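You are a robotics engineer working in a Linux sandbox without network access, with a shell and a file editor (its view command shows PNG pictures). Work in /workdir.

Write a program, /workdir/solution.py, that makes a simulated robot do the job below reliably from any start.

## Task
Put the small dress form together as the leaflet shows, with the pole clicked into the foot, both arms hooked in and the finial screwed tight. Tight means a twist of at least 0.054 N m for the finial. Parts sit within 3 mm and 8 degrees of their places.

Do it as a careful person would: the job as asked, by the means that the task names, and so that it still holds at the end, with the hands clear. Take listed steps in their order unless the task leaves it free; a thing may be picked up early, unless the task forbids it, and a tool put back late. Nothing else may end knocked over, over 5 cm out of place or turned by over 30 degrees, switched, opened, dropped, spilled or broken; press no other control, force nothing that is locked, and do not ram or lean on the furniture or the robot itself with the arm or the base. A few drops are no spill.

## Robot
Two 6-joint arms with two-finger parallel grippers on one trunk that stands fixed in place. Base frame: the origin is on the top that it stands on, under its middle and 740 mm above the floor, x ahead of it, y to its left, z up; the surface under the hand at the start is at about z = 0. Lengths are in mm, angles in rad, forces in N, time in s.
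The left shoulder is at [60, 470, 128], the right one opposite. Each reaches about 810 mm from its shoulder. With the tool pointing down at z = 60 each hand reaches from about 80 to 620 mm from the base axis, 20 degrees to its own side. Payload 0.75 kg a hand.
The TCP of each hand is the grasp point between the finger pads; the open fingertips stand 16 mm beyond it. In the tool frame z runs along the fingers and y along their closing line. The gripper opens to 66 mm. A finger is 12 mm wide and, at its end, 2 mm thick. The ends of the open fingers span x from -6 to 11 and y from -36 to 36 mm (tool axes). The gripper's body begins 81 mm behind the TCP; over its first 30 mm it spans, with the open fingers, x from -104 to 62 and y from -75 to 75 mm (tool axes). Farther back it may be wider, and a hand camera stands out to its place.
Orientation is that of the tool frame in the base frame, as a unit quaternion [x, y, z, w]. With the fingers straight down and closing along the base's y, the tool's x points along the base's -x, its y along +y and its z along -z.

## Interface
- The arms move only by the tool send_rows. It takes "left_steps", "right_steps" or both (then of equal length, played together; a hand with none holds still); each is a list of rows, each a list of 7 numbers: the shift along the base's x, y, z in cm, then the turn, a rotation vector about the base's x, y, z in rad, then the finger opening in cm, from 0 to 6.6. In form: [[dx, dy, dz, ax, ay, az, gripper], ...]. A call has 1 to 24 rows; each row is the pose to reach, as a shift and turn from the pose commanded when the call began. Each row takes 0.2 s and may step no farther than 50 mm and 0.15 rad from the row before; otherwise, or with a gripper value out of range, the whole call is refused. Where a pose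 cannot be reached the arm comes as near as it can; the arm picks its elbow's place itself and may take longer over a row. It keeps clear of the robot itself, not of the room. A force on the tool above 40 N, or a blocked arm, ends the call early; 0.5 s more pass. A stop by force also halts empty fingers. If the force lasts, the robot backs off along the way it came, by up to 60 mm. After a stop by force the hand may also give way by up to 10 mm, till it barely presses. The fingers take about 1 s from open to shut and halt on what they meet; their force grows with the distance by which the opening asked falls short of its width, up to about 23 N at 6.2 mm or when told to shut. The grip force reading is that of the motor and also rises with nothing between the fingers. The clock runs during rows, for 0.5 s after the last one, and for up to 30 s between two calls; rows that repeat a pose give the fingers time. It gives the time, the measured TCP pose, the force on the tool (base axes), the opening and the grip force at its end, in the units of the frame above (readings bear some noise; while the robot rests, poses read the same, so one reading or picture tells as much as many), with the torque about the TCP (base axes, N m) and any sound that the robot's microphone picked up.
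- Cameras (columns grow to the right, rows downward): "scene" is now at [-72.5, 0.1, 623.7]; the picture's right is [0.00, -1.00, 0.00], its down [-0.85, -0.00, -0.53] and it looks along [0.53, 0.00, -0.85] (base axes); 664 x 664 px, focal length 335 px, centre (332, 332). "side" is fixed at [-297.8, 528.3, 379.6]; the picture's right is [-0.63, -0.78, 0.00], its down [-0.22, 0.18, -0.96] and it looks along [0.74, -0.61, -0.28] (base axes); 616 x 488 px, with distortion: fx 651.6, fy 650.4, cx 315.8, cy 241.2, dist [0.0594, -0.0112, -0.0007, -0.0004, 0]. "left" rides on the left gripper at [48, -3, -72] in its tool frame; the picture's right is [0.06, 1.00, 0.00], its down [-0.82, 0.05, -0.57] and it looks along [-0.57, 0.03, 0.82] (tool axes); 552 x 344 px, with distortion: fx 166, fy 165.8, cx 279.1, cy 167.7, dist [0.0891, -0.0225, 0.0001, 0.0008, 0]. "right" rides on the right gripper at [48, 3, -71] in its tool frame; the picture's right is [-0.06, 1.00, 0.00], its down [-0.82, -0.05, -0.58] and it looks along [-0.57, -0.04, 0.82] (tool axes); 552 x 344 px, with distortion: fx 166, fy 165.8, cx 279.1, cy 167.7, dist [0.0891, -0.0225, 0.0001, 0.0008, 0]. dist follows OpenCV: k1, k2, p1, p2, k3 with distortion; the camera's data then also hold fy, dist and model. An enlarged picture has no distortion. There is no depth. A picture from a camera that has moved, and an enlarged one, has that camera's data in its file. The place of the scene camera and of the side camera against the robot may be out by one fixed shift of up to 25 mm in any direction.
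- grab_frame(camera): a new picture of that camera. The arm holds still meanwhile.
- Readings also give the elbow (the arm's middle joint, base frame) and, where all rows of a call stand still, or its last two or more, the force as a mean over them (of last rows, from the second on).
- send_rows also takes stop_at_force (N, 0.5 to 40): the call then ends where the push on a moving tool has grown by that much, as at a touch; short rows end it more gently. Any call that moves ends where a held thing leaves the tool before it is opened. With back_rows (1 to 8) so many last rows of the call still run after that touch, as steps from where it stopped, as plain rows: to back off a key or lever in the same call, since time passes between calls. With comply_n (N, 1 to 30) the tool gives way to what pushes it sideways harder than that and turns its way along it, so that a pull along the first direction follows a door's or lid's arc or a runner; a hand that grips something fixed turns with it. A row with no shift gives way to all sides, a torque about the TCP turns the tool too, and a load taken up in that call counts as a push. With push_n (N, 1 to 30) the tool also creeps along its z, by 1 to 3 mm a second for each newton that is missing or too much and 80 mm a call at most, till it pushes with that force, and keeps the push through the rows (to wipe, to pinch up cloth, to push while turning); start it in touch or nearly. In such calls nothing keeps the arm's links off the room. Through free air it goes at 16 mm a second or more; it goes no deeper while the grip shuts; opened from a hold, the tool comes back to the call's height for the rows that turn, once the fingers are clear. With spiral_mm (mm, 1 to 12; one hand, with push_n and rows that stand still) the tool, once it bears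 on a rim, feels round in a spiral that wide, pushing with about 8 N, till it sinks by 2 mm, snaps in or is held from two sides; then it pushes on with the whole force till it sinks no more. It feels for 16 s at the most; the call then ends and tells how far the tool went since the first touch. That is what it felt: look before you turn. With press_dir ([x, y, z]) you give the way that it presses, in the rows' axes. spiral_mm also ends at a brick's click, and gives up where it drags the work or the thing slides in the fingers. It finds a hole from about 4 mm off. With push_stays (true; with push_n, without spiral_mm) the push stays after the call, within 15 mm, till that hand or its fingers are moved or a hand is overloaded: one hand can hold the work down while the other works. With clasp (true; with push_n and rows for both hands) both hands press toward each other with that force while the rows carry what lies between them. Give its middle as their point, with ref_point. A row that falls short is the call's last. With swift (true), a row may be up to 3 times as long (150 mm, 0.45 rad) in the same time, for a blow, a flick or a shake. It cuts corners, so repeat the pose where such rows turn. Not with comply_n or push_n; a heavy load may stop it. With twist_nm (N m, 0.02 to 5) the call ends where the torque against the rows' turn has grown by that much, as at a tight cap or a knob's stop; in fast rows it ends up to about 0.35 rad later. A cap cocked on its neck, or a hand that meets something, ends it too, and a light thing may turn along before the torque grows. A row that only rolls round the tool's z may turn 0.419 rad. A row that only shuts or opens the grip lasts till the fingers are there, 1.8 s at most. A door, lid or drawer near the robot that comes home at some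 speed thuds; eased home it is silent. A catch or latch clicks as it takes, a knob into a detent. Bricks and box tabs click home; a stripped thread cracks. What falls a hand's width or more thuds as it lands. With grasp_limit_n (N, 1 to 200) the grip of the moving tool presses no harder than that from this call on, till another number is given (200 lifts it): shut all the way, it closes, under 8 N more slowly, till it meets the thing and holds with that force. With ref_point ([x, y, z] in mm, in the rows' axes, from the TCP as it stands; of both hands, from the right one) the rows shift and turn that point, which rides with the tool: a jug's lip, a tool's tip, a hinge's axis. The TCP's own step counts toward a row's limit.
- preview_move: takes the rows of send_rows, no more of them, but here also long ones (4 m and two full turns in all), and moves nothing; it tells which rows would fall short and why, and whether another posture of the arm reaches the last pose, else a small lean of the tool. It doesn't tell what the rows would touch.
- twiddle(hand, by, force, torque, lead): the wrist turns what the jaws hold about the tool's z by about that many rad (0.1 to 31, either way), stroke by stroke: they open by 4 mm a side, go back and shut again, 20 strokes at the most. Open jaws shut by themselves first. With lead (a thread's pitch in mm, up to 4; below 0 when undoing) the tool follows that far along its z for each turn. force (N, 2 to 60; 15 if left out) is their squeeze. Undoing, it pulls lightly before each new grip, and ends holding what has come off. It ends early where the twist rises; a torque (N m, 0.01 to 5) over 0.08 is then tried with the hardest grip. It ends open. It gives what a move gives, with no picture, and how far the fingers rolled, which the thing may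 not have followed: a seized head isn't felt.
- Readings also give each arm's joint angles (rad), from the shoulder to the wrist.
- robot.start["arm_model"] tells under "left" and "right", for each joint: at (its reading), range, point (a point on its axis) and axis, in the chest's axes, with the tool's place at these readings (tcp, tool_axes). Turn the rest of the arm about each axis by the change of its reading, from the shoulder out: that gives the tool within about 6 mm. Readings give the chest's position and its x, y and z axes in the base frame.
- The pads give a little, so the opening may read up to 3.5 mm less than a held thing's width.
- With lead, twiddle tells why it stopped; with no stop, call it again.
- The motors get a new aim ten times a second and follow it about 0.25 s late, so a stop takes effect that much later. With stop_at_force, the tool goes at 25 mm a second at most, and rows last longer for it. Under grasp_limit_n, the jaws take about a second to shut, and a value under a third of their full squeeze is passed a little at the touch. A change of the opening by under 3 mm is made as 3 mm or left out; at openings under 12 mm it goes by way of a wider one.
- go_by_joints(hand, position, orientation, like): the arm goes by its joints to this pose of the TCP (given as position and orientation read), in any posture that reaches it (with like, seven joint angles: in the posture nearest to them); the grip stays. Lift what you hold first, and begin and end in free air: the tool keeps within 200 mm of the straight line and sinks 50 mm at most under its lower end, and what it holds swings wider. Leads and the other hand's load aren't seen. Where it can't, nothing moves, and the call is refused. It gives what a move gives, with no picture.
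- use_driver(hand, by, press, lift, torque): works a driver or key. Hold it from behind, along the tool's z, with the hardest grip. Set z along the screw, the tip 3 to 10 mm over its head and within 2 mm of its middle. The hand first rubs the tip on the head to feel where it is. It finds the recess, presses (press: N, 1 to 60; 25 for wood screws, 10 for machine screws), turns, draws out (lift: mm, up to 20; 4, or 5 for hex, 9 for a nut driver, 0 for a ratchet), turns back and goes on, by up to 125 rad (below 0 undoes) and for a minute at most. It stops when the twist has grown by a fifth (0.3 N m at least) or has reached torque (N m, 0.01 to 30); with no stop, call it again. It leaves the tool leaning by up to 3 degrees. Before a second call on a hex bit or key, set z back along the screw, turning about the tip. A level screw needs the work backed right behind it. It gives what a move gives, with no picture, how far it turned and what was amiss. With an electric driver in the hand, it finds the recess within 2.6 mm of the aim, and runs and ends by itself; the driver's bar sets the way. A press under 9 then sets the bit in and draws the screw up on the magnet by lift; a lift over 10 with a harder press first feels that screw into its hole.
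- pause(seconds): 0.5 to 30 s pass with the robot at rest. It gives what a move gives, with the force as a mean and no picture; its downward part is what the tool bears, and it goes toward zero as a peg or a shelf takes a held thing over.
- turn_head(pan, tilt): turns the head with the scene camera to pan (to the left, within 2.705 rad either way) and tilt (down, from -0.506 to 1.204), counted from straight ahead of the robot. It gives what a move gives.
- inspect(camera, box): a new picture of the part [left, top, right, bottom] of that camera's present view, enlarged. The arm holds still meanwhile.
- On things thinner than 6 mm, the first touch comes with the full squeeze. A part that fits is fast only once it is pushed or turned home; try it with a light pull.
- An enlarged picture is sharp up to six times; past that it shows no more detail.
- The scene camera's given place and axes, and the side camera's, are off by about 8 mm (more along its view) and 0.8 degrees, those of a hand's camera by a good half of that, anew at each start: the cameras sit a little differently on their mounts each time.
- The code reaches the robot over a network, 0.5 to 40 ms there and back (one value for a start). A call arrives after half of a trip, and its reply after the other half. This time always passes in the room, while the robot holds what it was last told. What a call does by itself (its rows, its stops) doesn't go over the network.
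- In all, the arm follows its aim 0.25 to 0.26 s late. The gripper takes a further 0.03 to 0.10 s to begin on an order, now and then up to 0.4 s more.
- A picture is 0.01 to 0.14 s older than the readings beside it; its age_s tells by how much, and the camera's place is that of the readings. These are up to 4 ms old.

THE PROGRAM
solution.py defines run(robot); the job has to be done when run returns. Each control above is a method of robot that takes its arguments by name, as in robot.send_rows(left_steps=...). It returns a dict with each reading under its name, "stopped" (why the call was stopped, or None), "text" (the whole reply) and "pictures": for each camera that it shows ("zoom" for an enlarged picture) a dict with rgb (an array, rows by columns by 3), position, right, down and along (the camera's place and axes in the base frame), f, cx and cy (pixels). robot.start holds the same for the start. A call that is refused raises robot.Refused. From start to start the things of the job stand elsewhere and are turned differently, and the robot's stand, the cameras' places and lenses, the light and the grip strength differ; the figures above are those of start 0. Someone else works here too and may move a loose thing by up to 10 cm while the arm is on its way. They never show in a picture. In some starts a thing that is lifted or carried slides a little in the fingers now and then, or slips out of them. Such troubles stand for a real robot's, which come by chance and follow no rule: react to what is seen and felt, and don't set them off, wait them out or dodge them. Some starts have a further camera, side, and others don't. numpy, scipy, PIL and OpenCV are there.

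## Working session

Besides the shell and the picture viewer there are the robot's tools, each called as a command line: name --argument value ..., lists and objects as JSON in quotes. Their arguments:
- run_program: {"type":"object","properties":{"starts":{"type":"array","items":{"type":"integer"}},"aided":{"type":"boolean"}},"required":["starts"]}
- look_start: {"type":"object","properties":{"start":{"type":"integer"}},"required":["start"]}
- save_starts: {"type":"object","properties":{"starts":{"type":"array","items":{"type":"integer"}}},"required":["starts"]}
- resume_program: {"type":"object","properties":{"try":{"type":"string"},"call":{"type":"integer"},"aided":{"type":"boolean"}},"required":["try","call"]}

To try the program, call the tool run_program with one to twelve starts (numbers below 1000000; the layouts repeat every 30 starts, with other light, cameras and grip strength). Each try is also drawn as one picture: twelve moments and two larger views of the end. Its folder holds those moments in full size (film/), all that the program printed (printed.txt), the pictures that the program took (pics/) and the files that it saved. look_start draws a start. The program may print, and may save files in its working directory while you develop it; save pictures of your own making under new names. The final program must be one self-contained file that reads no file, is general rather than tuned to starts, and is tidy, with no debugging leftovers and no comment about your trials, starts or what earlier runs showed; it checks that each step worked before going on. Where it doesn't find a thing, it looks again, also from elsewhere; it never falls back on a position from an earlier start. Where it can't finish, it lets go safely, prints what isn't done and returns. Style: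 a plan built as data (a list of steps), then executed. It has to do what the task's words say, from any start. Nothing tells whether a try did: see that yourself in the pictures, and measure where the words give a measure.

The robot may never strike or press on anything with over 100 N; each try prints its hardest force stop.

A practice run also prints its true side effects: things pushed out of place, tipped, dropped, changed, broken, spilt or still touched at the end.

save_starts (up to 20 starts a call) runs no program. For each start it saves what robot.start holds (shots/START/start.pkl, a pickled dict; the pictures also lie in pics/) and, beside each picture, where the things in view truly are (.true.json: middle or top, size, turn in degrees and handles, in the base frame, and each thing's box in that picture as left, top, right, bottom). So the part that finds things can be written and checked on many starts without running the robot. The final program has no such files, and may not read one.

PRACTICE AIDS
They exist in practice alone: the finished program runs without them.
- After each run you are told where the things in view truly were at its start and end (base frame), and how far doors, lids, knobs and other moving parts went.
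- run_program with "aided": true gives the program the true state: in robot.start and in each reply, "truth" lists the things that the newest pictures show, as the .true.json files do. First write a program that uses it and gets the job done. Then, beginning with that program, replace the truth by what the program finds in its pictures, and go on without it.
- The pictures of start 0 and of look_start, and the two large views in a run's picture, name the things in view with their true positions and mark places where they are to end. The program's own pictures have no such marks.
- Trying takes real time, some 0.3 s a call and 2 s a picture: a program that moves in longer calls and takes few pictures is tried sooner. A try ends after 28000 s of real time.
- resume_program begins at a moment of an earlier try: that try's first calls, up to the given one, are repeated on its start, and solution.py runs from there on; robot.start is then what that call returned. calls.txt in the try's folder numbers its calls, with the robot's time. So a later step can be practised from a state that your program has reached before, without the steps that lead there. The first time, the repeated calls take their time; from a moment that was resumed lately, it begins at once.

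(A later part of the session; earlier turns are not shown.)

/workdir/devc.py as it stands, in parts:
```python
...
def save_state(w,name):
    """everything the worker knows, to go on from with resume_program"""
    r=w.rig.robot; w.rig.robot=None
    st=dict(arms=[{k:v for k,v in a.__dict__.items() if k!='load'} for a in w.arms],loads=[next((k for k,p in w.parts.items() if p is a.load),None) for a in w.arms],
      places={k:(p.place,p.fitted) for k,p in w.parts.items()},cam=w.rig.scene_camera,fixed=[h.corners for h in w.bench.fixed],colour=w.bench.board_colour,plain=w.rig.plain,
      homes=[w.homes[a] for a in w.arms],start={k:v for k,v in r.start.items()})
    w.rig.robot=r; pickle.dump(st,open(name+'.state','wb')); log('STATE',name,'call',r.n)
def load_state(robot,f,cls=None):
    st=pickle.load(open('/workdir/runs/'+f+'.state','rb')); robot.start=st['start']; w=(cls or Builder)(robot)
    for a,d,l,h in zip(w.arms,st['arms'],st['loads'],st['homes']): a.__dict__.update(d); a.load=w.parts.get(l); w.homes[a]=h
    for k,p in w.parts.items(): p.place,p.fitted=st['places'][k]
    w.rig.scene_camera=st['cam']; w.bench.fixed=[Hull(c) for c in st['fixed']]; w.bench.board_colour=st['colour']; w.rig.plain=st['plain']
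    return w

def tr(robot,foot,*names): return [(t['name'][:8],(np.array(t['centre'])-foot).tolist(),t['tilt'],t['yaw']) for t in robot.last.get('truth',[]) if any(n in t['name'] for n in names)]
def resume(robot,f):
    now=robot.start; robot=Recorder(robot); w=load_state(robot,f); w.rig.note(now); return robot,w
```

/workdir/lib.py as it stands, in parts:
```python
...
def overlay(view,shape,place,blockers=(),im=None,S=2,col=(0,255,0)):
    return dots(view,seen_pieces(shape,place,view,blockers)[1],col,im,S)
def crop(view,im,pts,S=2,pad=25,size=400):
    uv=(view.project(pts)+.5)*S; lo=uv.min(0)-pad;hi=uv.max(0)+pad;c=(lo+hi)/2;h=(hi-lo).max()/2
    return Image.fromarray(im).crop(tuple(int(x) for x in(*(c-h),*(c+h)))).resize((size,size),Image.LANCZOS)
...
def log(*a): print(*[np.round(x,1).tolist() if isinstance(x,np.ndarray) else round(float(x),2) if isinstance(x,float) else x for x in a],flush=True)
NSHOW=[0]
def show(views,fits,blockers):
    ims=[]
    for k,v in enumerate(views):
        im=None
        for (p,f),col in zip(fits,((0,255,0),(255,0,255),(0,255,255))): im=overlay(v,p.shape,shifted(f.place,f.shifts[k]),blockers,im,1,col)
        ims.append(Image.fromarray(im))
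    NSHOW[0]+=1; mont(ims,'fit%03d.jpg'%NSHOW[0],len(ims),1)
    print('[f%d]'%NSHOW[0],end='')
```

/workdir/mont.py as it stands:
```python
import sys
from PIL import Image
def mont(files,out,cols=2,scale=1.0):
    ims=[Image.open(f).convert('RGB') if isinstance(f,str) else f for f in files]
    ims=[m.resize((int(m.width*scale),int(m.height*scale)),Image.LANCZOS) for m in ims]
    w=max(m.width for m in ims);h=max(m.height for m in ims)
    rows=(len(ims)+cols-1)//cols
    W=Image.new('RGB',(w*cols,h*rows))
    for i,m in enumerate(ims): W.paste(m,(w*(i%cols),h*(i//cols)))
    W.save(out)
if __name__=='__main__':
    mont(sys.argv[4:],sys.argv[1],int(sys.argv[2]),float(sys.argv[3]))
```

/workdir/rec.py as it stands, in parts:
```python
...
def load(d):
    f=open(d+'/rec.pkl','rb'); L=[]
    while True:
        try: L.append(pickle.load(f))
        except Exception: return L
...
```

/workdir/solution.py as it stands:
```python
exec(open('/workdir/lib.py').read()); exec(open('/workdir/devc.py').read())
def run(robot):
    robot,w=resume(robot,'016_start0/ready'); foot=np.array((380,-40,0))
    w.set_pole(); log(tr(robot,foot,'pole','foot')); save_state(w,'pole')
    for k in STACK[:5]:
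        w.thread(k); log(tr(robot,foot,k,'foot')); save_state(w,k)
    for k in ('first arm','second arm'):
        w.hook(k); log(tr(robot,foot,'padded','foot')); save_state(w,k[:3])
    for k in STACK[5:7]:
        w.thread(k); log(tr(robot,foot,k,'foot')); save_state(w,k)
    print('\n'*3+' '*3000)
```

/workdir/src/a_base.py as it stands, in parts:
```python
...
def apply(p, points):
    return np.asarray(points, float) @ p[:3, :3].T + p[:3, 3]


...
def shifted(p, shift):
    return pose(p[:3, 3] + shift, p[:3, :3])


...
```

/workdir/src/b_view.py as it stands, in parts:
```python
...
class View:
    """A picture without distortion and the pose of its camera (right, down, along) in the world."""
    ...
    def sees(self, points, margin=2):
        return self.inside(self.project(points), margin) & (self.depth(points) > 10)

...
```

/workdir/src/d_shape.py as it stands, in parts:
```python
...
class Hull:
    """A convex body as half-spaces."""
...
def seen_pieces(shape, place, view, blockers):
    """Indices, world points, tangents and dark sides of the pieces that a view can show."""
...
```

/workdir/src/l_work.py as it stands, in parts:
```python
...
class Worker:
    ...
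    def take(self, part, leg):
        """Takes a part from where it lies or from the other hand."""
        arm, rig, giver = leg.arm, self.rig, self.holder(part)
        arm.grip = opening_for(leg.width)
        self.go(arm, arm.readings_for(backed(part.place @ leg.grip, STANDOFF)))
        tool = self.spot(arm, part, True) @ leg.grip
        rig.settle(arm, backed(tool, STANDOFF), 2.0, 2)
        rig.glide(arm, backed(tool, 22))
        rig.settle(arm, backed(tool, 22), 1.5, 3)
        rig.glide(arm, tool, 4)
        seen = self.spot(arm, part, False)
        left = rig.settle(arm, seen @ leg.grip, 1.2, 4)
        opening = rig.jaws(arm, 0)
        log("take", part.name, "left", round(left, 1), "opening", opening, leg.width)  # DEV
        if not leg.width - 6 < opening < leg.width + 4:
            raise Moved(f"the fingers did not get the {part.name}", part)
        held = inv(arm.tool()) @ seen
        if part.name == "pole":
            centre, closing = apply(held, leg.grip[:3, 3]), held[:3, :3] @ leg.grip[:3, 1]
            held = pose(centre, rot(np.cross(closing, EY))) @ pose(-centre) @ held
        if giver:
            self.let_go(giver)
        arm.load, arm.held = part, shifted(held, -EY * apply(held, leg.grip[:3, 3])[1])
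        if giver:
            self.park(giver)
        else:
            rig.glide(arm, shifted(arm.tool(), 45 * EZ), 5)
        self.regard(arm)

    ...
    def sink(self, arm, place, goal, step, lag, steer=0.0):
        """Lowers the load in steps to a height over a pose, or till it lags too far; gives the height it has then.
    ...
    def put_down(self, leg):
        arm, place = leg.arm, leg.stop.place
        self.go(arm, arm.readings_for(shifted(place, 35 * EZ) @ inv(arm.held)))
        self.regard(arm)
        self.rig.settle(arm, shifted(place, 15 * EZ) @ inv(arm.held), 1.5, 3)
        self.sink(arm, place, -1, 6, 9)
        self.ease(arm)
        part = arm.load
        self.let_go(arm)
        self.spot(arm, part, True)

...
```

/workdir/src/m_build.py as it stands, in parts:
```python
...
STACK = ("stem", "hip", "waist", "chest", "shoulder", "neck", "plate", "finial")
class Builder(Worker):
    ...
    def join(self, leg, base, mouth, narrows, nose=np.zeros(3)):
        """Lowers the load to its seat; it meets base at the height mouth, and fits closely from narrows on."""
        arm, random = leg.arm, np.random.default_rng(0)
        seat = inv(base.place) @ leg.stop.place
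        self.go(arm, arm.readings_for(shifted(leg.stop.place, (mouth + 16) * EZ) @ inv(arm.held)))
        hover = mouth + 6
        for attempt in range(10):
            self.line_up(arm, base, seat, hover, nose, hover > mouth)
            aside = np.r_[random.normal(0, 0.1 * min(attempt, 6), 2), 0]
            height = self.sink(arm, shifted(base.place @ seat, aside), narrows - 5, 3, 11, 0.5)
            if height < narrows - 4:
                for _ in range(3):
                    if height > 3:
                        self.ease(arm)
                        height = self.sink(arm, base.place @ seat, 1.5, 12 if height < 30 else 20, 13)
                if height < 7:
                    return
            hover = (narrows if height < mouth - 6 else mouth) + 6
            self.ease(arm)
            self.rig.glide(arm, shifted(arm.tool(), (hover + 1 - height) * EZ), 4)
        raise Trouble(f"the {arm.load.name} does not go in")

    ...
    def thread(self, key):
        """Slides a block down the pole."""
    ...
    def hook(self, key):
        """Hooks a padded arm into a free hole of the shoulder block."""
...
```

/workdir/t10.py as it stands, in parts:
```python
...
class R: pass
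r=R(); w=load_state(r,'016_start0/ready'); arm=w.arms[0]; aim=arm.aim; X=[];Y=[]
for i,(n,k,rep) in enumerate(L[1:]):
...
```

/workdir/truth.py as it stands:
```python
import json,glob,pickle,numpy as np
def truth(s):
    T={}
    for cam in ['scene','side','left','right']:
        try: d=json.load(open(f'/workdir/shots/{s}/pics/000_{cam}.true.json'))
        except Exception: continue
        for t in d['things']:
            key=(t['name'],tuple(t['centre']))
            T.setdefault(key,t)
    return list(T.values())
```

View /workdir/m1.png

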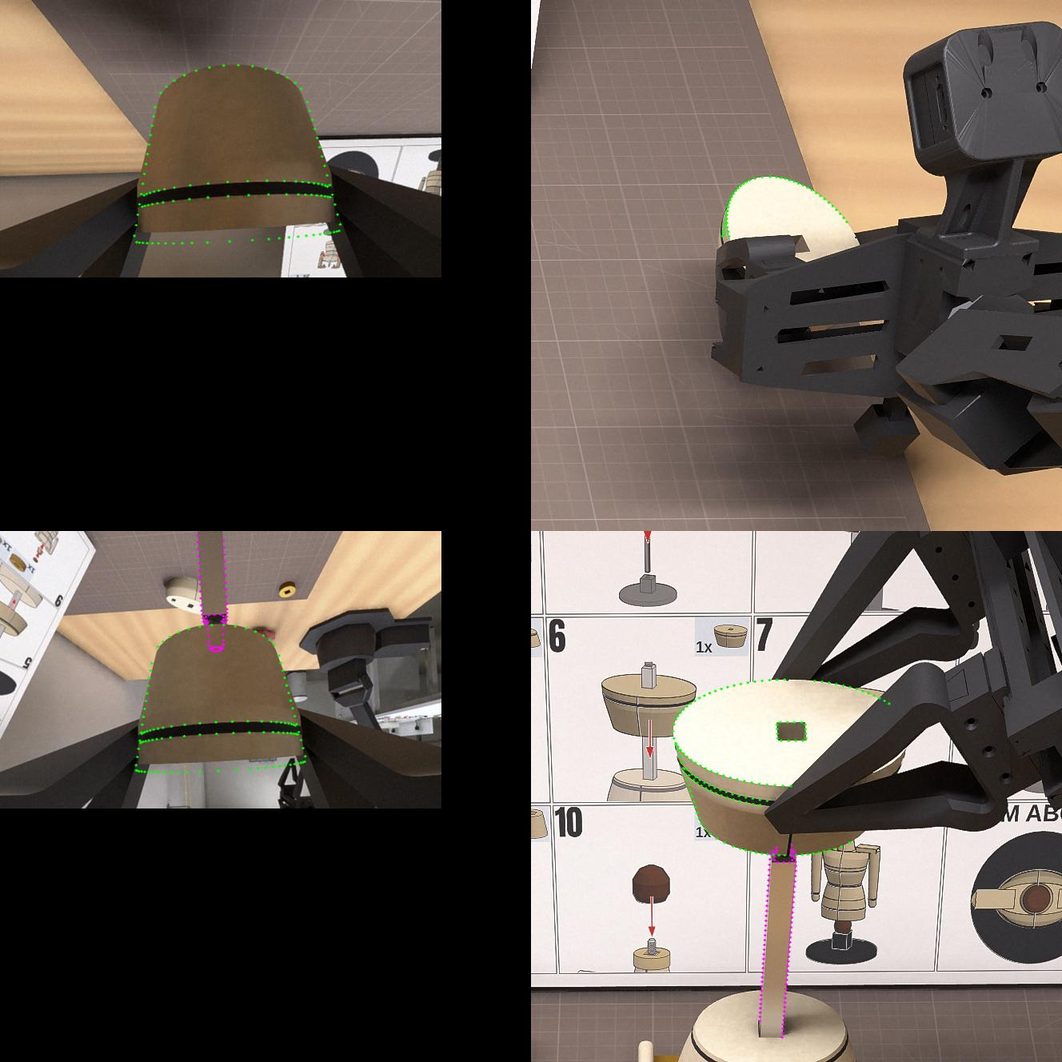

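```bash
cd /workdir && cat t_shape.py | head -50; ls runs/023_start0/pics | head -5; ls runs/023_start0/pics | wc -l; ls runs/023_start0/pics | tail -4; df -h /workdir | tail -1; du -sh runs
```

```text
from lib import *
import lib,sys
from truth import truth
V0=pickle.load(open('views0.pkl','rb'))
_c=lib.cuts; CUT=[];pos=[0]
def cuts2(l):
    if pos[0]>=len(CUT): CUT.append(_c(l))
    pos[0]+=1; return CUT[pos[0]-1]
def blk(rings,band=None,holes=((0,10),)):
    s=Shape().loft(rings)
    if band: s.band(rings,*band)
    for x,w in holes: s.hole(x,rings[-1][0],w)
    return s
X90=lambda p:pose(p,rot(EY*np.pi/2))
M={
'wooden stem':(lambda p:blk([(0,p[0],p[0]),(p[1],p[2],p[2]),(30,p[3],p[3])],None,[(0,p[4])]),[12,12,16,12,10]),
'hip block':(lambda p:blk([(0,p[0],p[1]),(p[2],p[3],p[4]),(38,p[5],p[6])],(p[7],p[8]),[(0,p[9])]),[41,28,17,42,29,39,27,16,19,10]),
'waist block':(lambda p:blk([(0,p[0],p[1]),(27,p[2],p[3])],(p[4],p[5]),[(0,p[6])]),[39,27,31,22,22,25,10]),
'chest block':(lambda p:blk([(0,p[0],p[1]),(34,p[2],p[3])],(p[4],p[5]),[(0,p[6])]),[31,22,40,28,26,29,10]),
'shoulder block':(lambda p:blk([(0,p[0],p[1]),(p[2],p[3],p[4]),(27,p[5],p[6])],None,[(0,p[7]),(p[8],p[9]),(-p[8],p[9])]),[40,28,17,44,24,42,17,10,30,7.5]),
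'neck block':(lambda p:blk([(0,p[0],p[1]),(22,p[2],p[3])],None,[(0,p[4])]),[16.5,15.5,12,12,10]),
'neck plate':(lambda p:blk([(0,p[0],p[0]),(p[1],p[0],p[0])],None,[(0,p[2])]),[13.5,9,10]),
'finial':(lambda p:Shape().loft([(0,p[0],p[0]),(5,p[1],p[1]),(10,p[2],p[2]),(15,p[3],p[3]),(20,p[4],p[4]),(25,p[5],p[5])],rims=(.5,0)),[9,12.5,13.5,13,10,4]),
'dress form foot':(lambda p:Shape().loft([(0,p[0],p[0]),(p[1],66,66),(p[2],p[3],p[3]),(12,40,40)],96,rims=(.5,0)).loft([(12,p[4],p[4]),(45,p[4],p[4])],4,rims=(0,1)).hole(0,45,p[5]),[65,5,9,62,13,10]),
}
def refine(make,p0,views,place,blockers=(),psig=2,reaches=(3,2,1.5,1,.7,.5,.4,.4),sig=spread([3,3,.1],[.2,.2,5])):
    CUT.clear(); lib.cuts=cuts2; p=np.array(p0,float); n=len(p); sh=np.zeros((len(views),3)); prior=place
    def mk(p): pos[0]=0; return make(p)
    for reach in reaches:
        s=mk(p); ds=[(mk(p+.01*e).pieces[:,:3]-s.pieces[:,:3])/.01 for e in np.eye(n)]
        R=[];m=[];sg=[]
        for k,v in enumerate(views):
            idx,pts,tg,dk=seen_pieces(s,shifted(place,sh[k]),v,blockers[k] if blockers else ())
            if len(idx)<3: continue
            sc=v.f/v.depth(pts).mean(); nr,ms,st=find_edges(v,pts,tg,dk,max(1.5,reach*sc)); g=st>.012
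            sl=v.slopes(pts[g],nr[g]); row=np.zeros((g.sum(),6+n+sh.size))
            row[:,:6]=np.c_[sl,np.cross(pts[g]-place[:3,3],sl)]
            for j in range(n): row[:,6+j]=np.sum(sl*(ds[j][idx[g]]@place[:3,:3].T),1)
            row[:,6+n+3*k:9+n+3*k]=sl
            R.append(row);m.append(ms[g]);sg.append(np.hypot(.35,.1*sc*max(1,reach))*np.sqrt(1+.03/st[g])/np.sqrt(s.pieces[idx[g],16]))
        inf=np.diag(1/np.r_[sig,np.full(n,psig),np.full(sh.size,.15)]**2)
        st,H=solve_step(np.vstack(R),np.concatenate(m),np.concatenate(sg),np.r_[gap(place,prior),p-p0,sh.ravel()],inf)
        place=nudge(place,st[:6]);p+=st[6:6+n];sh+=st[6+n:].reshape(-1,3)
    s=mk(p); lib.cuts=_c
    return p,np.sqrt(np.diag(np.linalg.inv(H+inf)))[6:6+n],place,sh,s
if __name__=='__main__':
    ims=[]
    for t in truth(0):
        nm=t['name']
        if nm not in M: continue
099_zoom.json
099_zoom.png
100_zoom.json
100_zoom.png
105_zoom.json
134
367_zoom.json
367_zoom.png
373_zoom.json
373_zoom.png
/dev/vda        252G  2.4G   79G   3% /
797M	runs
```

```bash
cd /workdir && head -3 runs/023_start0/calls.txt | cut -c1-150; sed -n '70,76p' runs/023_start0/calls.txt | cut -c1-120; tail -2 runs/023_start0/calls.txt | cut -c1-120; grep STATE runs/023_start0/printed.txt
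python - <<'EOF'
def sub(f,a,b):
    s=open(f).read(); assert s.count(a)==1,(f,a,s.count(a)); open(f,'w').write(s.replace(a,b))
sub('src/l_work.py','if not leg.width - 6 < opening','if not 0.75 * leg.width - 3 < opening')
sub('src/m_build.py','narrows - 5, 3, 11, 0.5)','narrows - 5, 3, 11, 0.3)')
sub('src/m_build.py','base.place @ seat, 1.5, 12','base.place @ seat, 2, 12')
sub('src/l_work.py','self.sink(arm, place, -1, 6, 9)','self.sink(arm, place, 0.5, 6, 7)')
sub('lib.py',"    NSHOW[0]+=1;","    if DUMP: pickle.dump((NSHOW[0]+1,[(cv2.imencode('.png',v.rgb.astype(np.uint8))[1],v.f,v.centre,v.camera) for v in views],[(p.name,f.place,f.shifts,f.share) for p,f in fits],[h.corners for h in blockers]),open('fits.pkl','ab'))\n    NSHOW[0]+=1;")
sub('lib.py',"NSHOW=[0]","NSHOW=[0]; DUMP=[]")
EOF
cat >> devc.py <<'EOF'
def load_fits(d):
    f=open('/workdir/runs/'+d+'/fits.pkl','rb'); out={}
    while True:
        try: n,vs,fs,bl=pickle.load(f)
        except EOFError: return out
        out[n]=(vs,fs,bl)
def unpack(rec):
    vs,fs,bl=rec; return [View(dict(rgb=cv2.imdecode(b,1),f=f,cx=c[0]+.5,cy=c[1]+.5),cam) for b,f,c,cam in vs],fs,[Hull(c) for c in bl]
EOF
cat > exp9.py <<'EOF'
exec(open('/workdir/lib.py').read()); exec(open('/workdir/devc.py').read()); DUMP.append(1)
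def run(robot):
    robot,w=resume(robot,'023_start0/chest'); foot=np.array((380,-40,0))
    for k in STACK[4:5]:
        w.thread(k); log(tr(robot,foot,k,'foot')); save_state(w,k)
    for k in ('first arm','second arm'):
        w.hook(k); log(tr(robot,foot,'padded','foot')); save_state(w,k[:3])
    for k in STACK[5:7]:
        w.thread(k); log(tr(robot,foot,k,'foot')); save_state(w,k)
EOF
cp exp9.py solution.py
```

```text
1 4.9 s send_rows
2 5.6 s go_by_joints
3 10.9 s send_rows
70 145.7 s inspect
71 151.1 s send_rows
72 154.8 s send_rows
73 160.8 s send_rows
74 162.9 s send_rows
75 162.9 s inspect
76 163.0 s inspect
330 492.6 s inspect
331 493.9 s send_rows
STATE pole call 39
STATE stem call 85
STATE hip call 130
STATE waist call 173
STATE chest call 218
```

```bash
cd /workdir && python - <<'EOF'
def sub(f,a,b):
    s=open(f).read(); assert s.count(a)==1,(f,a,s.count(a)); open(f,'w').write(s.replace(a,b))
sub('devc.py',"start={k:v for k,v in r.start.items()})","start={k:v for k,v in r.start.items()},call=r.n)")
sub('devc.py',"robot.start=st['start'];","robot.start=st['start']; robot.n=st.get('call',0);")
import pickle
for f,n in (('016_start0/ready',72),('023_start0/chest',290),('023_start0/pole',111)):
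    st=pickle.load(open('runs/'+f+'.state','rb')); st['call']=n; pickle.dump(st,open('runs/'+f+'.state','wb'))
EOF
```

```text
(no output)
```

resume_program --try "023_start0" --call 290 --aided true

```text
start 0: the program ran to its end; ended at 816 s after 320 calls; force stops 0; side effects: none; picture: runs/024_start0/film.png
truly, at the start (base frame, mm): wooden stem middle [264.0, -187.0, 24.0], turned -42.0 degrees; hip block middle [299.0, 101.0, 28.0], turned -6.0 degrees; waist block middle [415.0, -185.0, 23.0], turned -173.0 degrees; chest block middle [374.0, -325.0, 26.0], turned -173.0 degrees; shoulder block middle [427.0, 264.0, 23.0], turned -36.0 degrees; neck block middle [147.0, -103.0, 11.0], turned -35.0 degrees; neck plate middle [258.0, 272.0, 14.0], turned -148.0 degrees; padded arm middle [280.0, -42.0, 17.0], turned 0.0 degrees; padded arm middle [466.0, -38.0, 17.0], turned -180.0 degrees; square pole middle [485.0, 95.0, 123.0], turned -90.0 degrees; finial middle [418.0, 115.0, 22.0], turned -101.0 degrees; dress form foot middle [380.0, -40.0, 32.0], turned -90.0 degrees; brown project board middle [470.0, -40.0, 19.0], turned -90.0 degrees; leaflet middle [634.0, -40.0, 142.0], turned -90.0 degrees
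truly, at the end (base frame, mm): wooden stem middle [380.0, -40.0, 69.0], turned 89.0 degrees; hip block middle [380.0, -40.0, 103.0], turned -90.0 degrees; waist block middle [380.0, -40.0, 136.0], turned -90.0 degrees; chest block middle [380.0, -40.0, 166.0], turned -90.0 degrees; shoulder block middle [380.0, -40.0, 197.0], turned 91.0 degrees; neck block middle [380.0, -40.0, 221.0], turned -90.0 degrees; neck plate middle [380.0, -40.0, 237.0], turned 91.0 degrees; padded arm middle [378.0, 3.0, 162.0], turned 96.0 degrees; padded arm middle [382.0, -81.0, 163.0], turned -89.0 degrees; square pole middle [380.0, -40.0, 138.0], turned 180.0 degrees; finial middle [418.0, 115.0, 22.0], turned -101.0 degrees; dress form foot middle [380.0, -40.0, 32.0], turned -90.0 degrees; brown project board middle [470.0, -40.0, 19.0], turned -90.0 degrees; leaflet middle [634.0, -40.0, 142.0], turned -90.0 degrees
, 0.0, 0.0, -0.0, 0.1] [-0.4, 0.8, 1.3]
[f40]line up 0 [-1.5, 1.8, -11.3] 0.26
regard neck block 0.94 [0.1, 0.1, 0.2, 0.0, -0.1, 0.1] [-0.6, 0.7, 1.1]
regard pole 0.9 [-0.0, 0.0, 0.0, 0.0, 0.0, -0.0] [-0.6, 0.7, 1.1]
[f41]sink 45 [-1.4, 0.7, 44.9, -0.3, -0.1, 0.3] [11.9, 10.0, 6.9] 
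sink 42 [-1.4, 1.2, 41.8, -0.1, 0.3, -0.1] [14.3, 14.1, 7.2] 
sink 39 [0.3, 0.3, 39.0, 0.1, 0.1, 0.0] [14.6, 13.0, 7.5] 
sink 36 [0.4, -0.0, 34.7, 0.0, 0.2, -0.1] [14.5, 13.6, 8.0] 
sink 33 [0.5, -0.1, 32.9, -0.0, 0.2, -0.2] [14.0, 12.3, 6.3] 
sink 30 [-0.5, 0.6, 28.9, 0.1, 0.0, 0.4] [14.7, 12.3, 7.3] 
sink 27 [0.1, 0.2, 26.7, 0.1, 0.1, 0.0] [14.2, 12.2, 6.7] 
sink 24 [0.2, 0.4, 22.8, 0.0, -0.2, 0.1] [14.4, 12.2, 6.2] 
sink 10 [-0.5, 0.1, 11.7, 0.1, -0.1, 0.1] [6.0, 5.2, 7.4] 
sink -2 [-0.3, 0.2, -0.5, 0.1, 0.0, 0.0] [3.8, 4.1, 8.8] 
confirm neck block 0.89 [-0.4, 0.2, -0.0, -0.1, -0.4, -0.3]
[f42][('neck blo', [0.0, 0.0, 221.0], 0, -90.0), ('neck pla', [-122.0, 312.0, 14.0], 0, -148.0), ('dress fo', [0.0, 0.0, 32.0], 0, -90.0)]
STATE neck call 569
plan neck plate [('left', 'goal', np.float64(27.0), [-0.0, -0.77, -0.64])]
spot neck plate 0.99 [0.1, 0.4, -0.4, -0.2, 0.3, -0.0] [0.0, 0.1, -0.5]
[f43]spot neck plate 0.98 [0.2, 0.0, -0.0, -0.0, -0.1, -0.1] [0.3, 0.1, -0.1]
[f44]take neck plate left 0.7 opening 25.5 27.0
regard neck plate 0.99 [-0.3, -0.2, 0.2, 0.2, 0.2, -0.2] [-0.1, -0.0, 0.0]
[f45]regard neck plate 0.96 [1.5, 0.0, -1.4, 0.0, 0.1, -0.5] [-1.5, 0.1, 1.4]
regard pole 0.91 [0.0, -0.1, 0.0, -0.0, -0.0, 0.0] [-1.5, 0.1, 1.4]
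[f46]line up 0 [-0.1, -0.5, -12.2] 0.59
regard neck plate 0.94 [-1.9, 0.3, 2.3, -0.1, -0.0, -0.2] [0.5, -0.4, -0.8]
regard pole 0.67 [-1.8, 0.1, -0.0, 0.0, -0.0, -0.1] [0.5, -0.4, -0.8]
[f47]sink 23 [0.1, -0.1, 24.0, 0.2, 0.1, -0.1] [13.5, -15.9, 4.0] 
sink 20 [0.0, -0.4, 20.7, -0.1, -0.1, -0.2] [16.5, -18.0, 6.3] 
sink 17 [-0.3, 0.3, 17.7, -0.3, -0.1, 0.0] [17.2, -18.6, 5.6] 
sink 14 [0.5, 0.6, 15.8, -0.2, -0.3, 0.1] [5.2, -3.6, 5.9] 
sink 11 [-0.3, 0.4, 14.7, -0.1, -0.2, 0.0] [5.9, -4.6, 6.1] 
sink 8 [-0.3, 0.6, 12.1, 0.0, -0.1, 0.0] [2.0, -2.1, 4.8] 
sink 5 [0.3, 0.1, 10.5, -0.1, -0.2, 0.2] [4.7, -4.2, 5.2] 
sink 2 [0.2, 0.2, 5.7, 0.1, -0.2, 0.1] [5.6, -4.9, 4.9] 
sink -1 [0.1, 0.1, 3.1, 0.0, -0.2, 0.1] [4.0, -5.3, 5.6] 
sink -3 [0.4, -0.2, 1.4, -0.8, 0.0, 0.0] [10.3, -10.2, 11.5] 
confirm neck plate 0.93 [1.0, -0.2, 0.5, 0.0, 0.1, 0.4]
[f48][('neck pla', [0.0, 0.0, 237.0], 0, 91.0), ('dress fo', [0.0, 0.0, 32.0], 0, -90.0)]
STATE plate call 610
```

```bash
cd /workdir
awk '/STATE shoulder/,/STATE sec/' runs/024_start0/printed.txt | cut -c1-150
```

```text
STATE shoulder call 369
plan padded arm [('left', 'air', np.float64(43.0), [-0.63, -0.51, -0.59]), ('right', 'goal', np.float64(15.0), [0.0, 0.87, -0.5])]
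spot padded arm 0.86 [-0.3, -0.1, 0.3, -0.8, 0.3, 0.1] [0.3, -1.4, 0.1]
[f13]spot padded arm 0.92 [0.1, 0.0, 0.0, 0.0, 0.0, -0.1] [0.2, 0.0, 0.3]
[f14]take padded arm left 1.7 opening 41.6 43.0
regard padded arm 0.92 [0.3, -0.3, -0.0, 0.8, -0.3, -0.8] [0.1, -0.1, 0.4]
[f15]spot padded arm 0.88 [-1.2, -0.9, 1.0, -0.1, -0.1, 1.6] [2.5, -1.2, -0.7]
[f16]spot padded arm 0.8 [0.9, -0.1, -0.1, -0.0, 0.2, 0.3] [1.3, -0.1, -1.3]
[f17]take padded arm left 1.1 opening 13.0 15.0
regard padded arm 0.83 [-1.8, 0.5, 1.2, 0.5, -0.6, -1.6] [1.2, -0.4, -1.5]
[f18]regard padded arm 0.69 [-1.9, -0.4, 1.8, 0.6, 1.8, 4.4] [1.7, 1.4, -1.1]
regard shoulder block 0.83 [0.1, 0.2, 0.0, 0.0, -0.0, 0.1] [1.7, 1.4, -1.1]
[f19]line up 0 [1.9, 0.9, -13.8] 0.15
regard padded arm 0.7 [2.2, -0.3, -1.9, -0.2, -1.2, -5.3] [0.6, 1.0, 0.2]
regard shoulder block 0.82 [-0.0, -0.0, 0.0, 0.0, -0.0, 0.0] [0.6, 1.0, 0.2]
[f20]line up 1 [-2.5, 0.3, 2.6] 0.28
regard padded arm 0.71 [0.5, -0.3, -0.5, 0.3, 2.0, 0.4] [1.1, 0.3, -0.5]
regard shoulder block 0.81 [0.0, -0.0, 0.0, 0.0, -0.0, 0.0] [1.1, 0.3, -0.5]
[f21]line up 2 [-0.2, 0.2, 0.4] 0.58
regard padded arm 0.7 [-0.1, -0.0, 0.2, -0.1, -0.5, 0.1] [1.0, 0.7, -0.3]
regard shoulder block 0.81 [-0.0, 0.0, 0.0, 0.0, -0.0, 0.0] [1.0, 0.7, -0.3]
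[f22]sink 18 [-0.5, -0.4, 20.8, 0.2, -0.2, -0.1] [4.5, 1.8, 5.6] 
sink 15 [-0.5, -0.4, 20.6, 0.3, -0.3, -0.1] [2.7, -0.1, 6.3] 
sink 12 [-0.6, -0.6, 16.2, 0.2, -0.2, -0.1] [-4.4, -2.3, 4.2] 
sink 9 [-0.9, -0.3, 12.5, -0.0, -0.3, 0.3] [-13.3, -6.9, -0.2] 
sink 6 [0.2, 0.2, 10.7, 0.1, -0.3, 0.1] [3.1, 0.8, 5.9] 
sink -2 [-0.6, -0.9, 1.6, 0.2, -0.5, -0.1] [3.4, 0.8, 5.7] 
confirm padded arm 0.83 [-1.1, -0.9, 1.1, 3.1, -1.1, 2.8]
[f23][('padded a', [-100.0, -2.0, 17.0], 88, 0.0), ('padded a', [1.0, -41.0, 163.0], 3, -89.0), ('dress fo', [0.0, 0.0, 32.0], 0, -90.0)]
STATE fir call 440
plan padded arm [('right', 'air', np.float64(43.0), [-0.31, 0.79, -0.53]), ('left', 'goal', np.float64(15.0), [0.0, -0.91, -0.42])]
spot padded arm 0.91 [-0.2, 0.1, 0.7, -0.5, 0.8, -0.4] [1.2, -0.5, -3.3]
[f24]spot padded arm 0.85 [0.5, -0.6, -0.2, -0.3, 0.7, -0.0] [0.8, -0.8, -2.7]
[f25]take padded arm left 0.9 opening 41.9 43.0
regard padded arm 0.94 [-1.1, 1.7, 1.7, 0.7, -0.6, -0.3] [0.3, -1.2, -1.8]
[f26]spot padded arm 0.89 [-2.2, 1.7, 5.2, -0.1, -0.7, -0.1] [3.2, 1.8, -3.0]
[f27]spot padded arm 0.86 [0.9, 0.4, -0.2, -0.8, 0.7, 0.0] [1.3, 0.5, -3.8]
[f28]take padded arm left 0.8 opening 13.8 15.0
regard padded arm 0.79 [-2.0, -1.4, 4.5, 0.4, -1.1, -0.3] [2.7, 1.2, -3.1]
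[f29]regard padded arm 0.82 [0.5, -3.3, 2.9, 0.8, 0.3, -4.5] [1.2, -0.4, -0.3]
regard shoulder block 0.84 [0.4, -0.4, -0.0, 0.0, 0.0, 1.1] [1.2, -0.4, -0.3]
[f30]line up 0 [0.3, 3.1, -17.4] 0.51
regard padded arm 0.8 [1.4, 0.1, -1.3, -0.1, 0.0, 0.3] [-0.3, 0.5, 0.1]
regard shoulder block 0.82 [-0.2, -0.0, 0.0, 0.0, 0.0, 0.1] [-0.3, 0.5, 0.1]
[f31]line up 1 [-1.1, -0.2, -2.3] 0.51
regard padded arm 0.79 [-0.5, 0.1, 0.5, 0.0, -0.0, 0.0] [0.1, 0.7, -0.9]
regard shoulder block 0.81 [0.1, 0.0, 0.0, 0.0, 0.0, 0.0] [0.1, 0.7, -0.9]
[f32]sink 23 [-0.7, 0.4, 24.7, -0.1, 0.0, 0.0] [-10.7, 7.8, 0.1] 
sink 20 [0.4, -0.3, 21.2, -0.1, -0.0, 0.0] [-6.0, 5.8, 2.5] 
sink 17 [0.2, 0.5, 18.8, -0.2, 0.2, 0.3] [1.8, 0.1, 4.6] 
sink 14 [-0.1, -0.2, 16.6, -0.3, 0.1, 0.0] [-9.7, 6.5, 2.9] 
sink 11 [0.0, -0.2, 16.1, -0.4, -0.3, 0.1] [3.1, -3.3, 6.5] 
sink 8 [-0.3, 0.4, 15.9, -0.7, -0.3, 0.2] [0.3, -3.1, 7.9] 
sink 5 [-0.7, 0.1, 15.8, -0.5, -0.2, -0.1] [-8.9, 7.3, 5.0] 
sink 2 [-0.3, 0.2, 15.6, -0.9, -0.6, 0.1] [3.1, -2.4, 11.3] 
regard padded arm 0.79 [0.2, 1.4, 0.2, -1.0, -0.2, 0.3] [-0.1, 0.3, -0.2]
regard shoulder block 0.77 [-0.2, 0.0, 0.0, -0.0, 0.0, 0.4] [-0.1, 0.3, -0.2]
[f33]line up 0 [-1.2, 0.1, 2.9] 0.15
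regard padded arm 0.8 [-0.6, -0.1, 0.0, -0.0, 0.0, -1.3] [0.1, 0.2, -0.0]
regard shoulder block 0.76 [0.1, 0.0, 0.0, -0.0, 0.0, -0.1] [0.1, 0.2, -0.0]
[f34]sink 19 [0.2, 0.8, 18.5, 0.0, 0.3, -0.2] [12.3, -10.6, -4.5] 
sink 16 [-0.8, 0.3, 17.0, -0.2, -0.3, 0.2] [4.8, -2.2, 3.5] 
sink 13 [-1.6, 0.2, 18.0, -0.3, -0.6, -0.2] [-10.3, 7.8, 1.8] 
sink 10 [-0.3, -0.1, 16.0, -0.4, -0.3, -0.0] [-0.9, -0.8, 5.1] 
sink 7 [0.1, 0.4, 15.8, -0.6, -0.2, 0.2] [2.7, -1.3, 6.4] 
sink 4 [-0.3, 0.4, 15.7, -0.6, -0.4, 0.1] [-3.1, 2.3, 6.9] 
regard padded arm 0.79 [0.4, 0.6, -0.1, -0.3, -0.1, 0.7] [-0.2, 0.2, 0.0]
regard shoulder block 0.77 [-0.1, -0.0, 0.0, -0.0, 0.0, -0.0] [-0.2, 0.2, 0.0]
[f35]sink 19 [-1.8, 0.9, 20.9, -0.3, -0.5, 0.0] [-10.7, 7.8, 0.8] 
sink 16 [-0.8, 0.7, 20.3, -0.2, -0.4, -0.2] [-10.4, 9.0, 1.1] 
sink 13 [0.6, 0.6, 19.8, -0.4, -0.2, 0.1] [0.6, 0.7, 4.8] 
sink 10 [-0.3, 1.1, 15.4, -0.5, 0.0, 0.3] [2.0, 1.8, 5.0] 
sink 7 [-0.7, 0.5, 15.0, -0.3, -0.4, 0.0] [-9.7, 11.4, 2.1] 
sink 4 [-0.8, -0.4, 14.4, -0.4, -0.3, -0.0] [-7.0, 8.2, 4.9] 
sink 1 [-0.2, -1.0, 6.9, 0.2, -0.3, -0.2] [-2.7, 0.6, 4.0] 
sink -3 [-1.7, 0.8, 5.4, -0.8, -0.5, 0.2] [2.4, -1.9, 5.7] 
sink -6 [-2.1, 0.1, 1.2, -0.4, -0.8, -0.2] [-10.8, 9.4, 2.0] 
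confirm padded arm 0.78 [-1.7, 0.5, 0.5, -1.2, -0.4, 1.3]
[f36][('padded a', [-2.0, 43.0, 163.0], 1, 96.0), ('padded a', [2.0, -41.0, 163.0], 3, -89.0), ('dress fo', [0.0, 0.0, 32.0], 0, -90.0)]
STATE sec call 531
```

View /workdir/runs/024_start0/film.png

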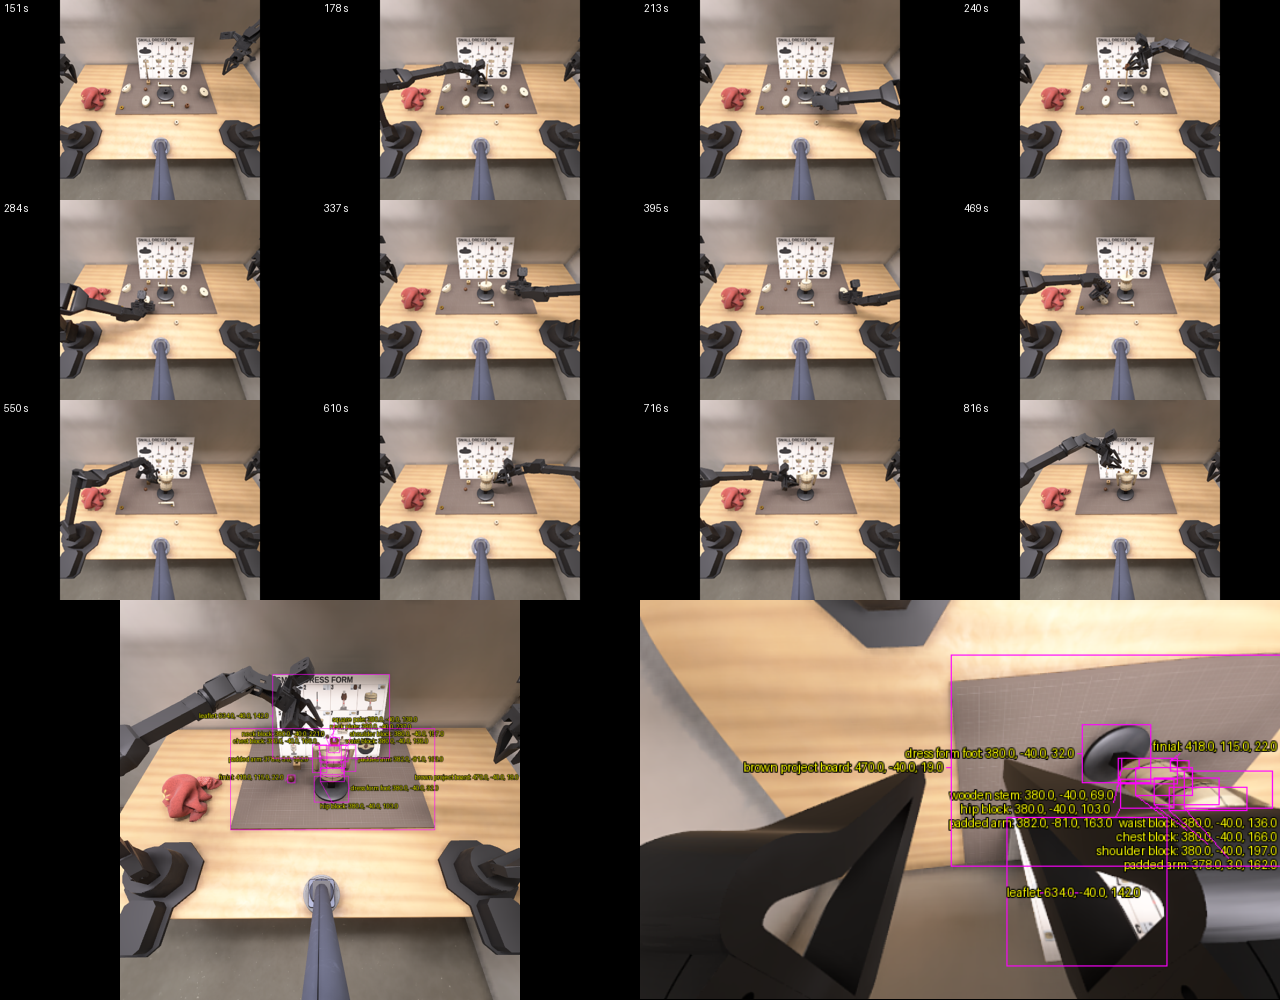

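```bash
cd /workdir && python mont.py m1.png 1 0.85 runs/024_start0/fit018.jpg runs/024_start0/fit022.jpg runs/024_start0/fit032.jpg
```

```text
(no output)
```

View /workdir/m1.png

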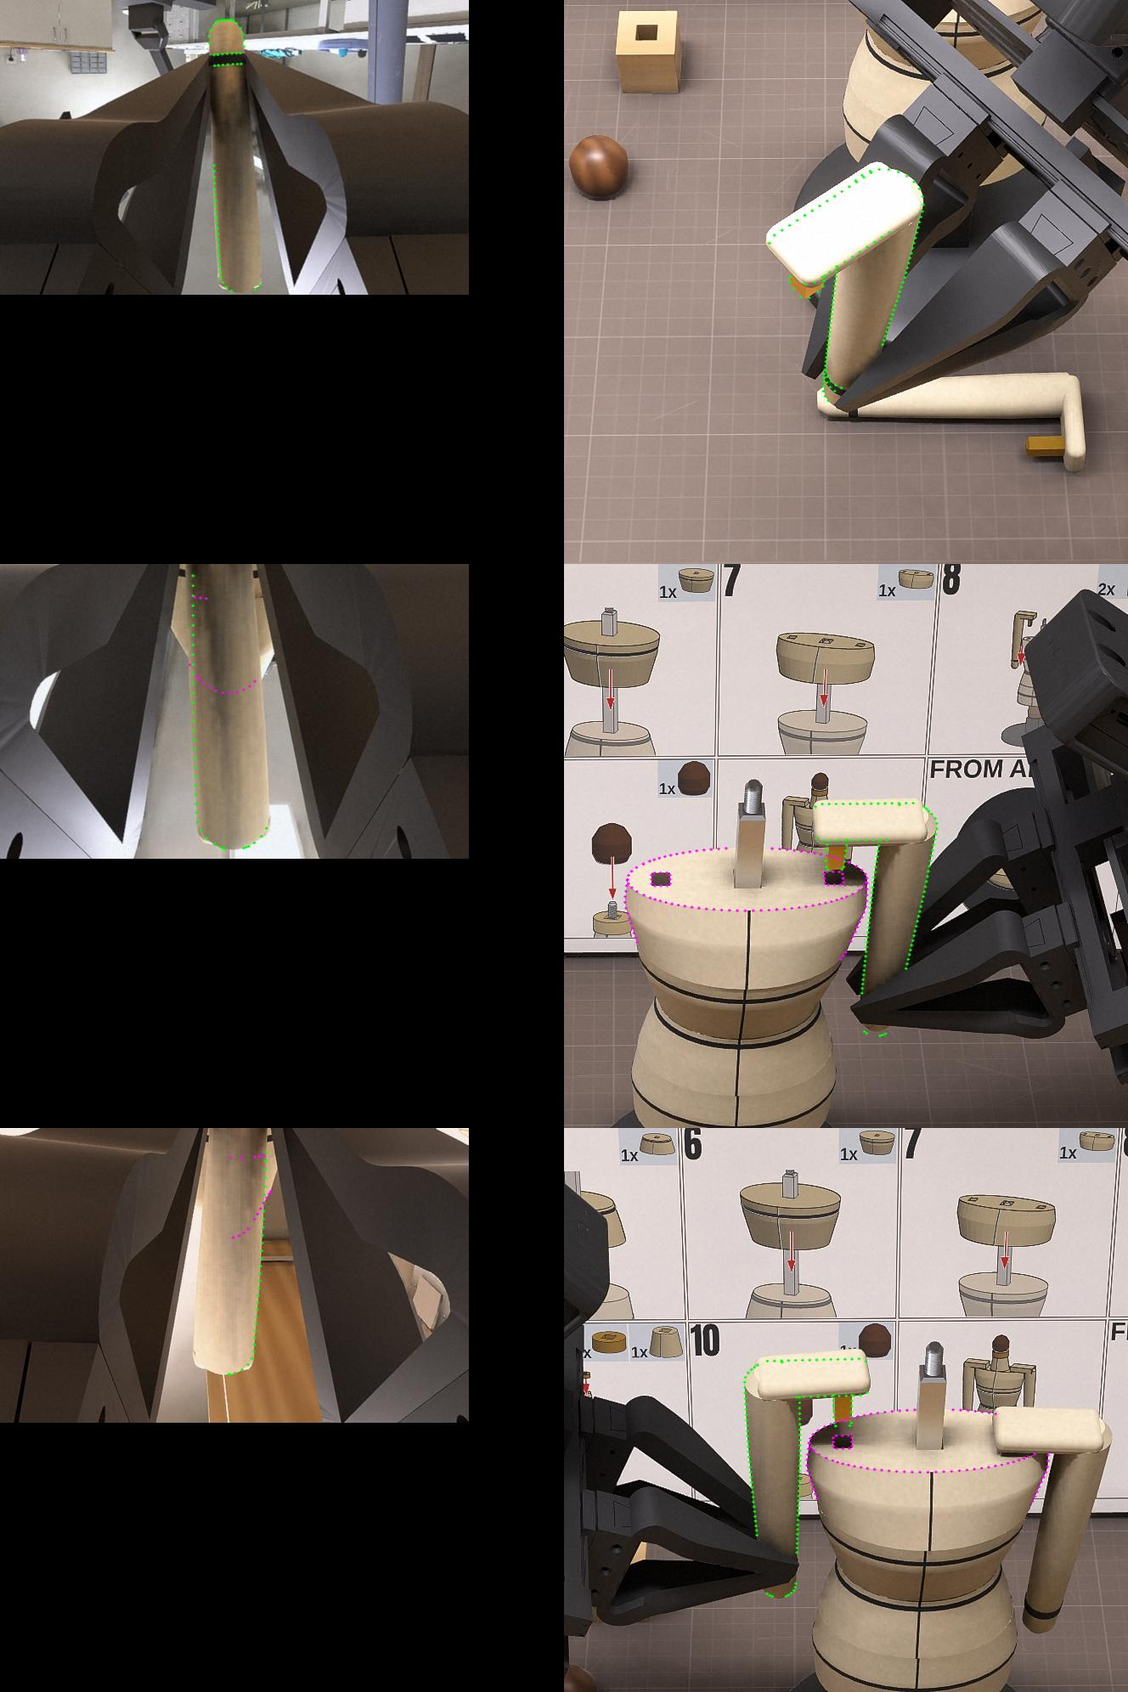

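```bash
cd /workdir && cat > t12.py <<'EOF'
exec(open('/workdir/lib.py').read()); exec(open('/workdir/devc.py').read())
F=load_fits('024_start0'); P=kit()['first arm']; ims=[]
for n in (13,14,15,16,18,22,24,25,26,27,29,36):
    views,fs,bl=unpack(F[n]); name,place,sh,share=fs[0]
    for k,v in enumerate(views):
        pl=shifted(place,sh[k]); pts=apply(pl,box((-36,12),(-10,10),(-18,10)).corners)
        if v.sees(pts).mean()<.7 or len(seen_pieces(P.shape,pl,v,bl)[0])<40: continue
        ims.append(crop(v,overlay(v,P.shape,pl,bl,None,3),pts,3,10,330))
mont(ims[:16],'m1.png',4,1)
EOF
python t12.py
```

```text
(no output)
```

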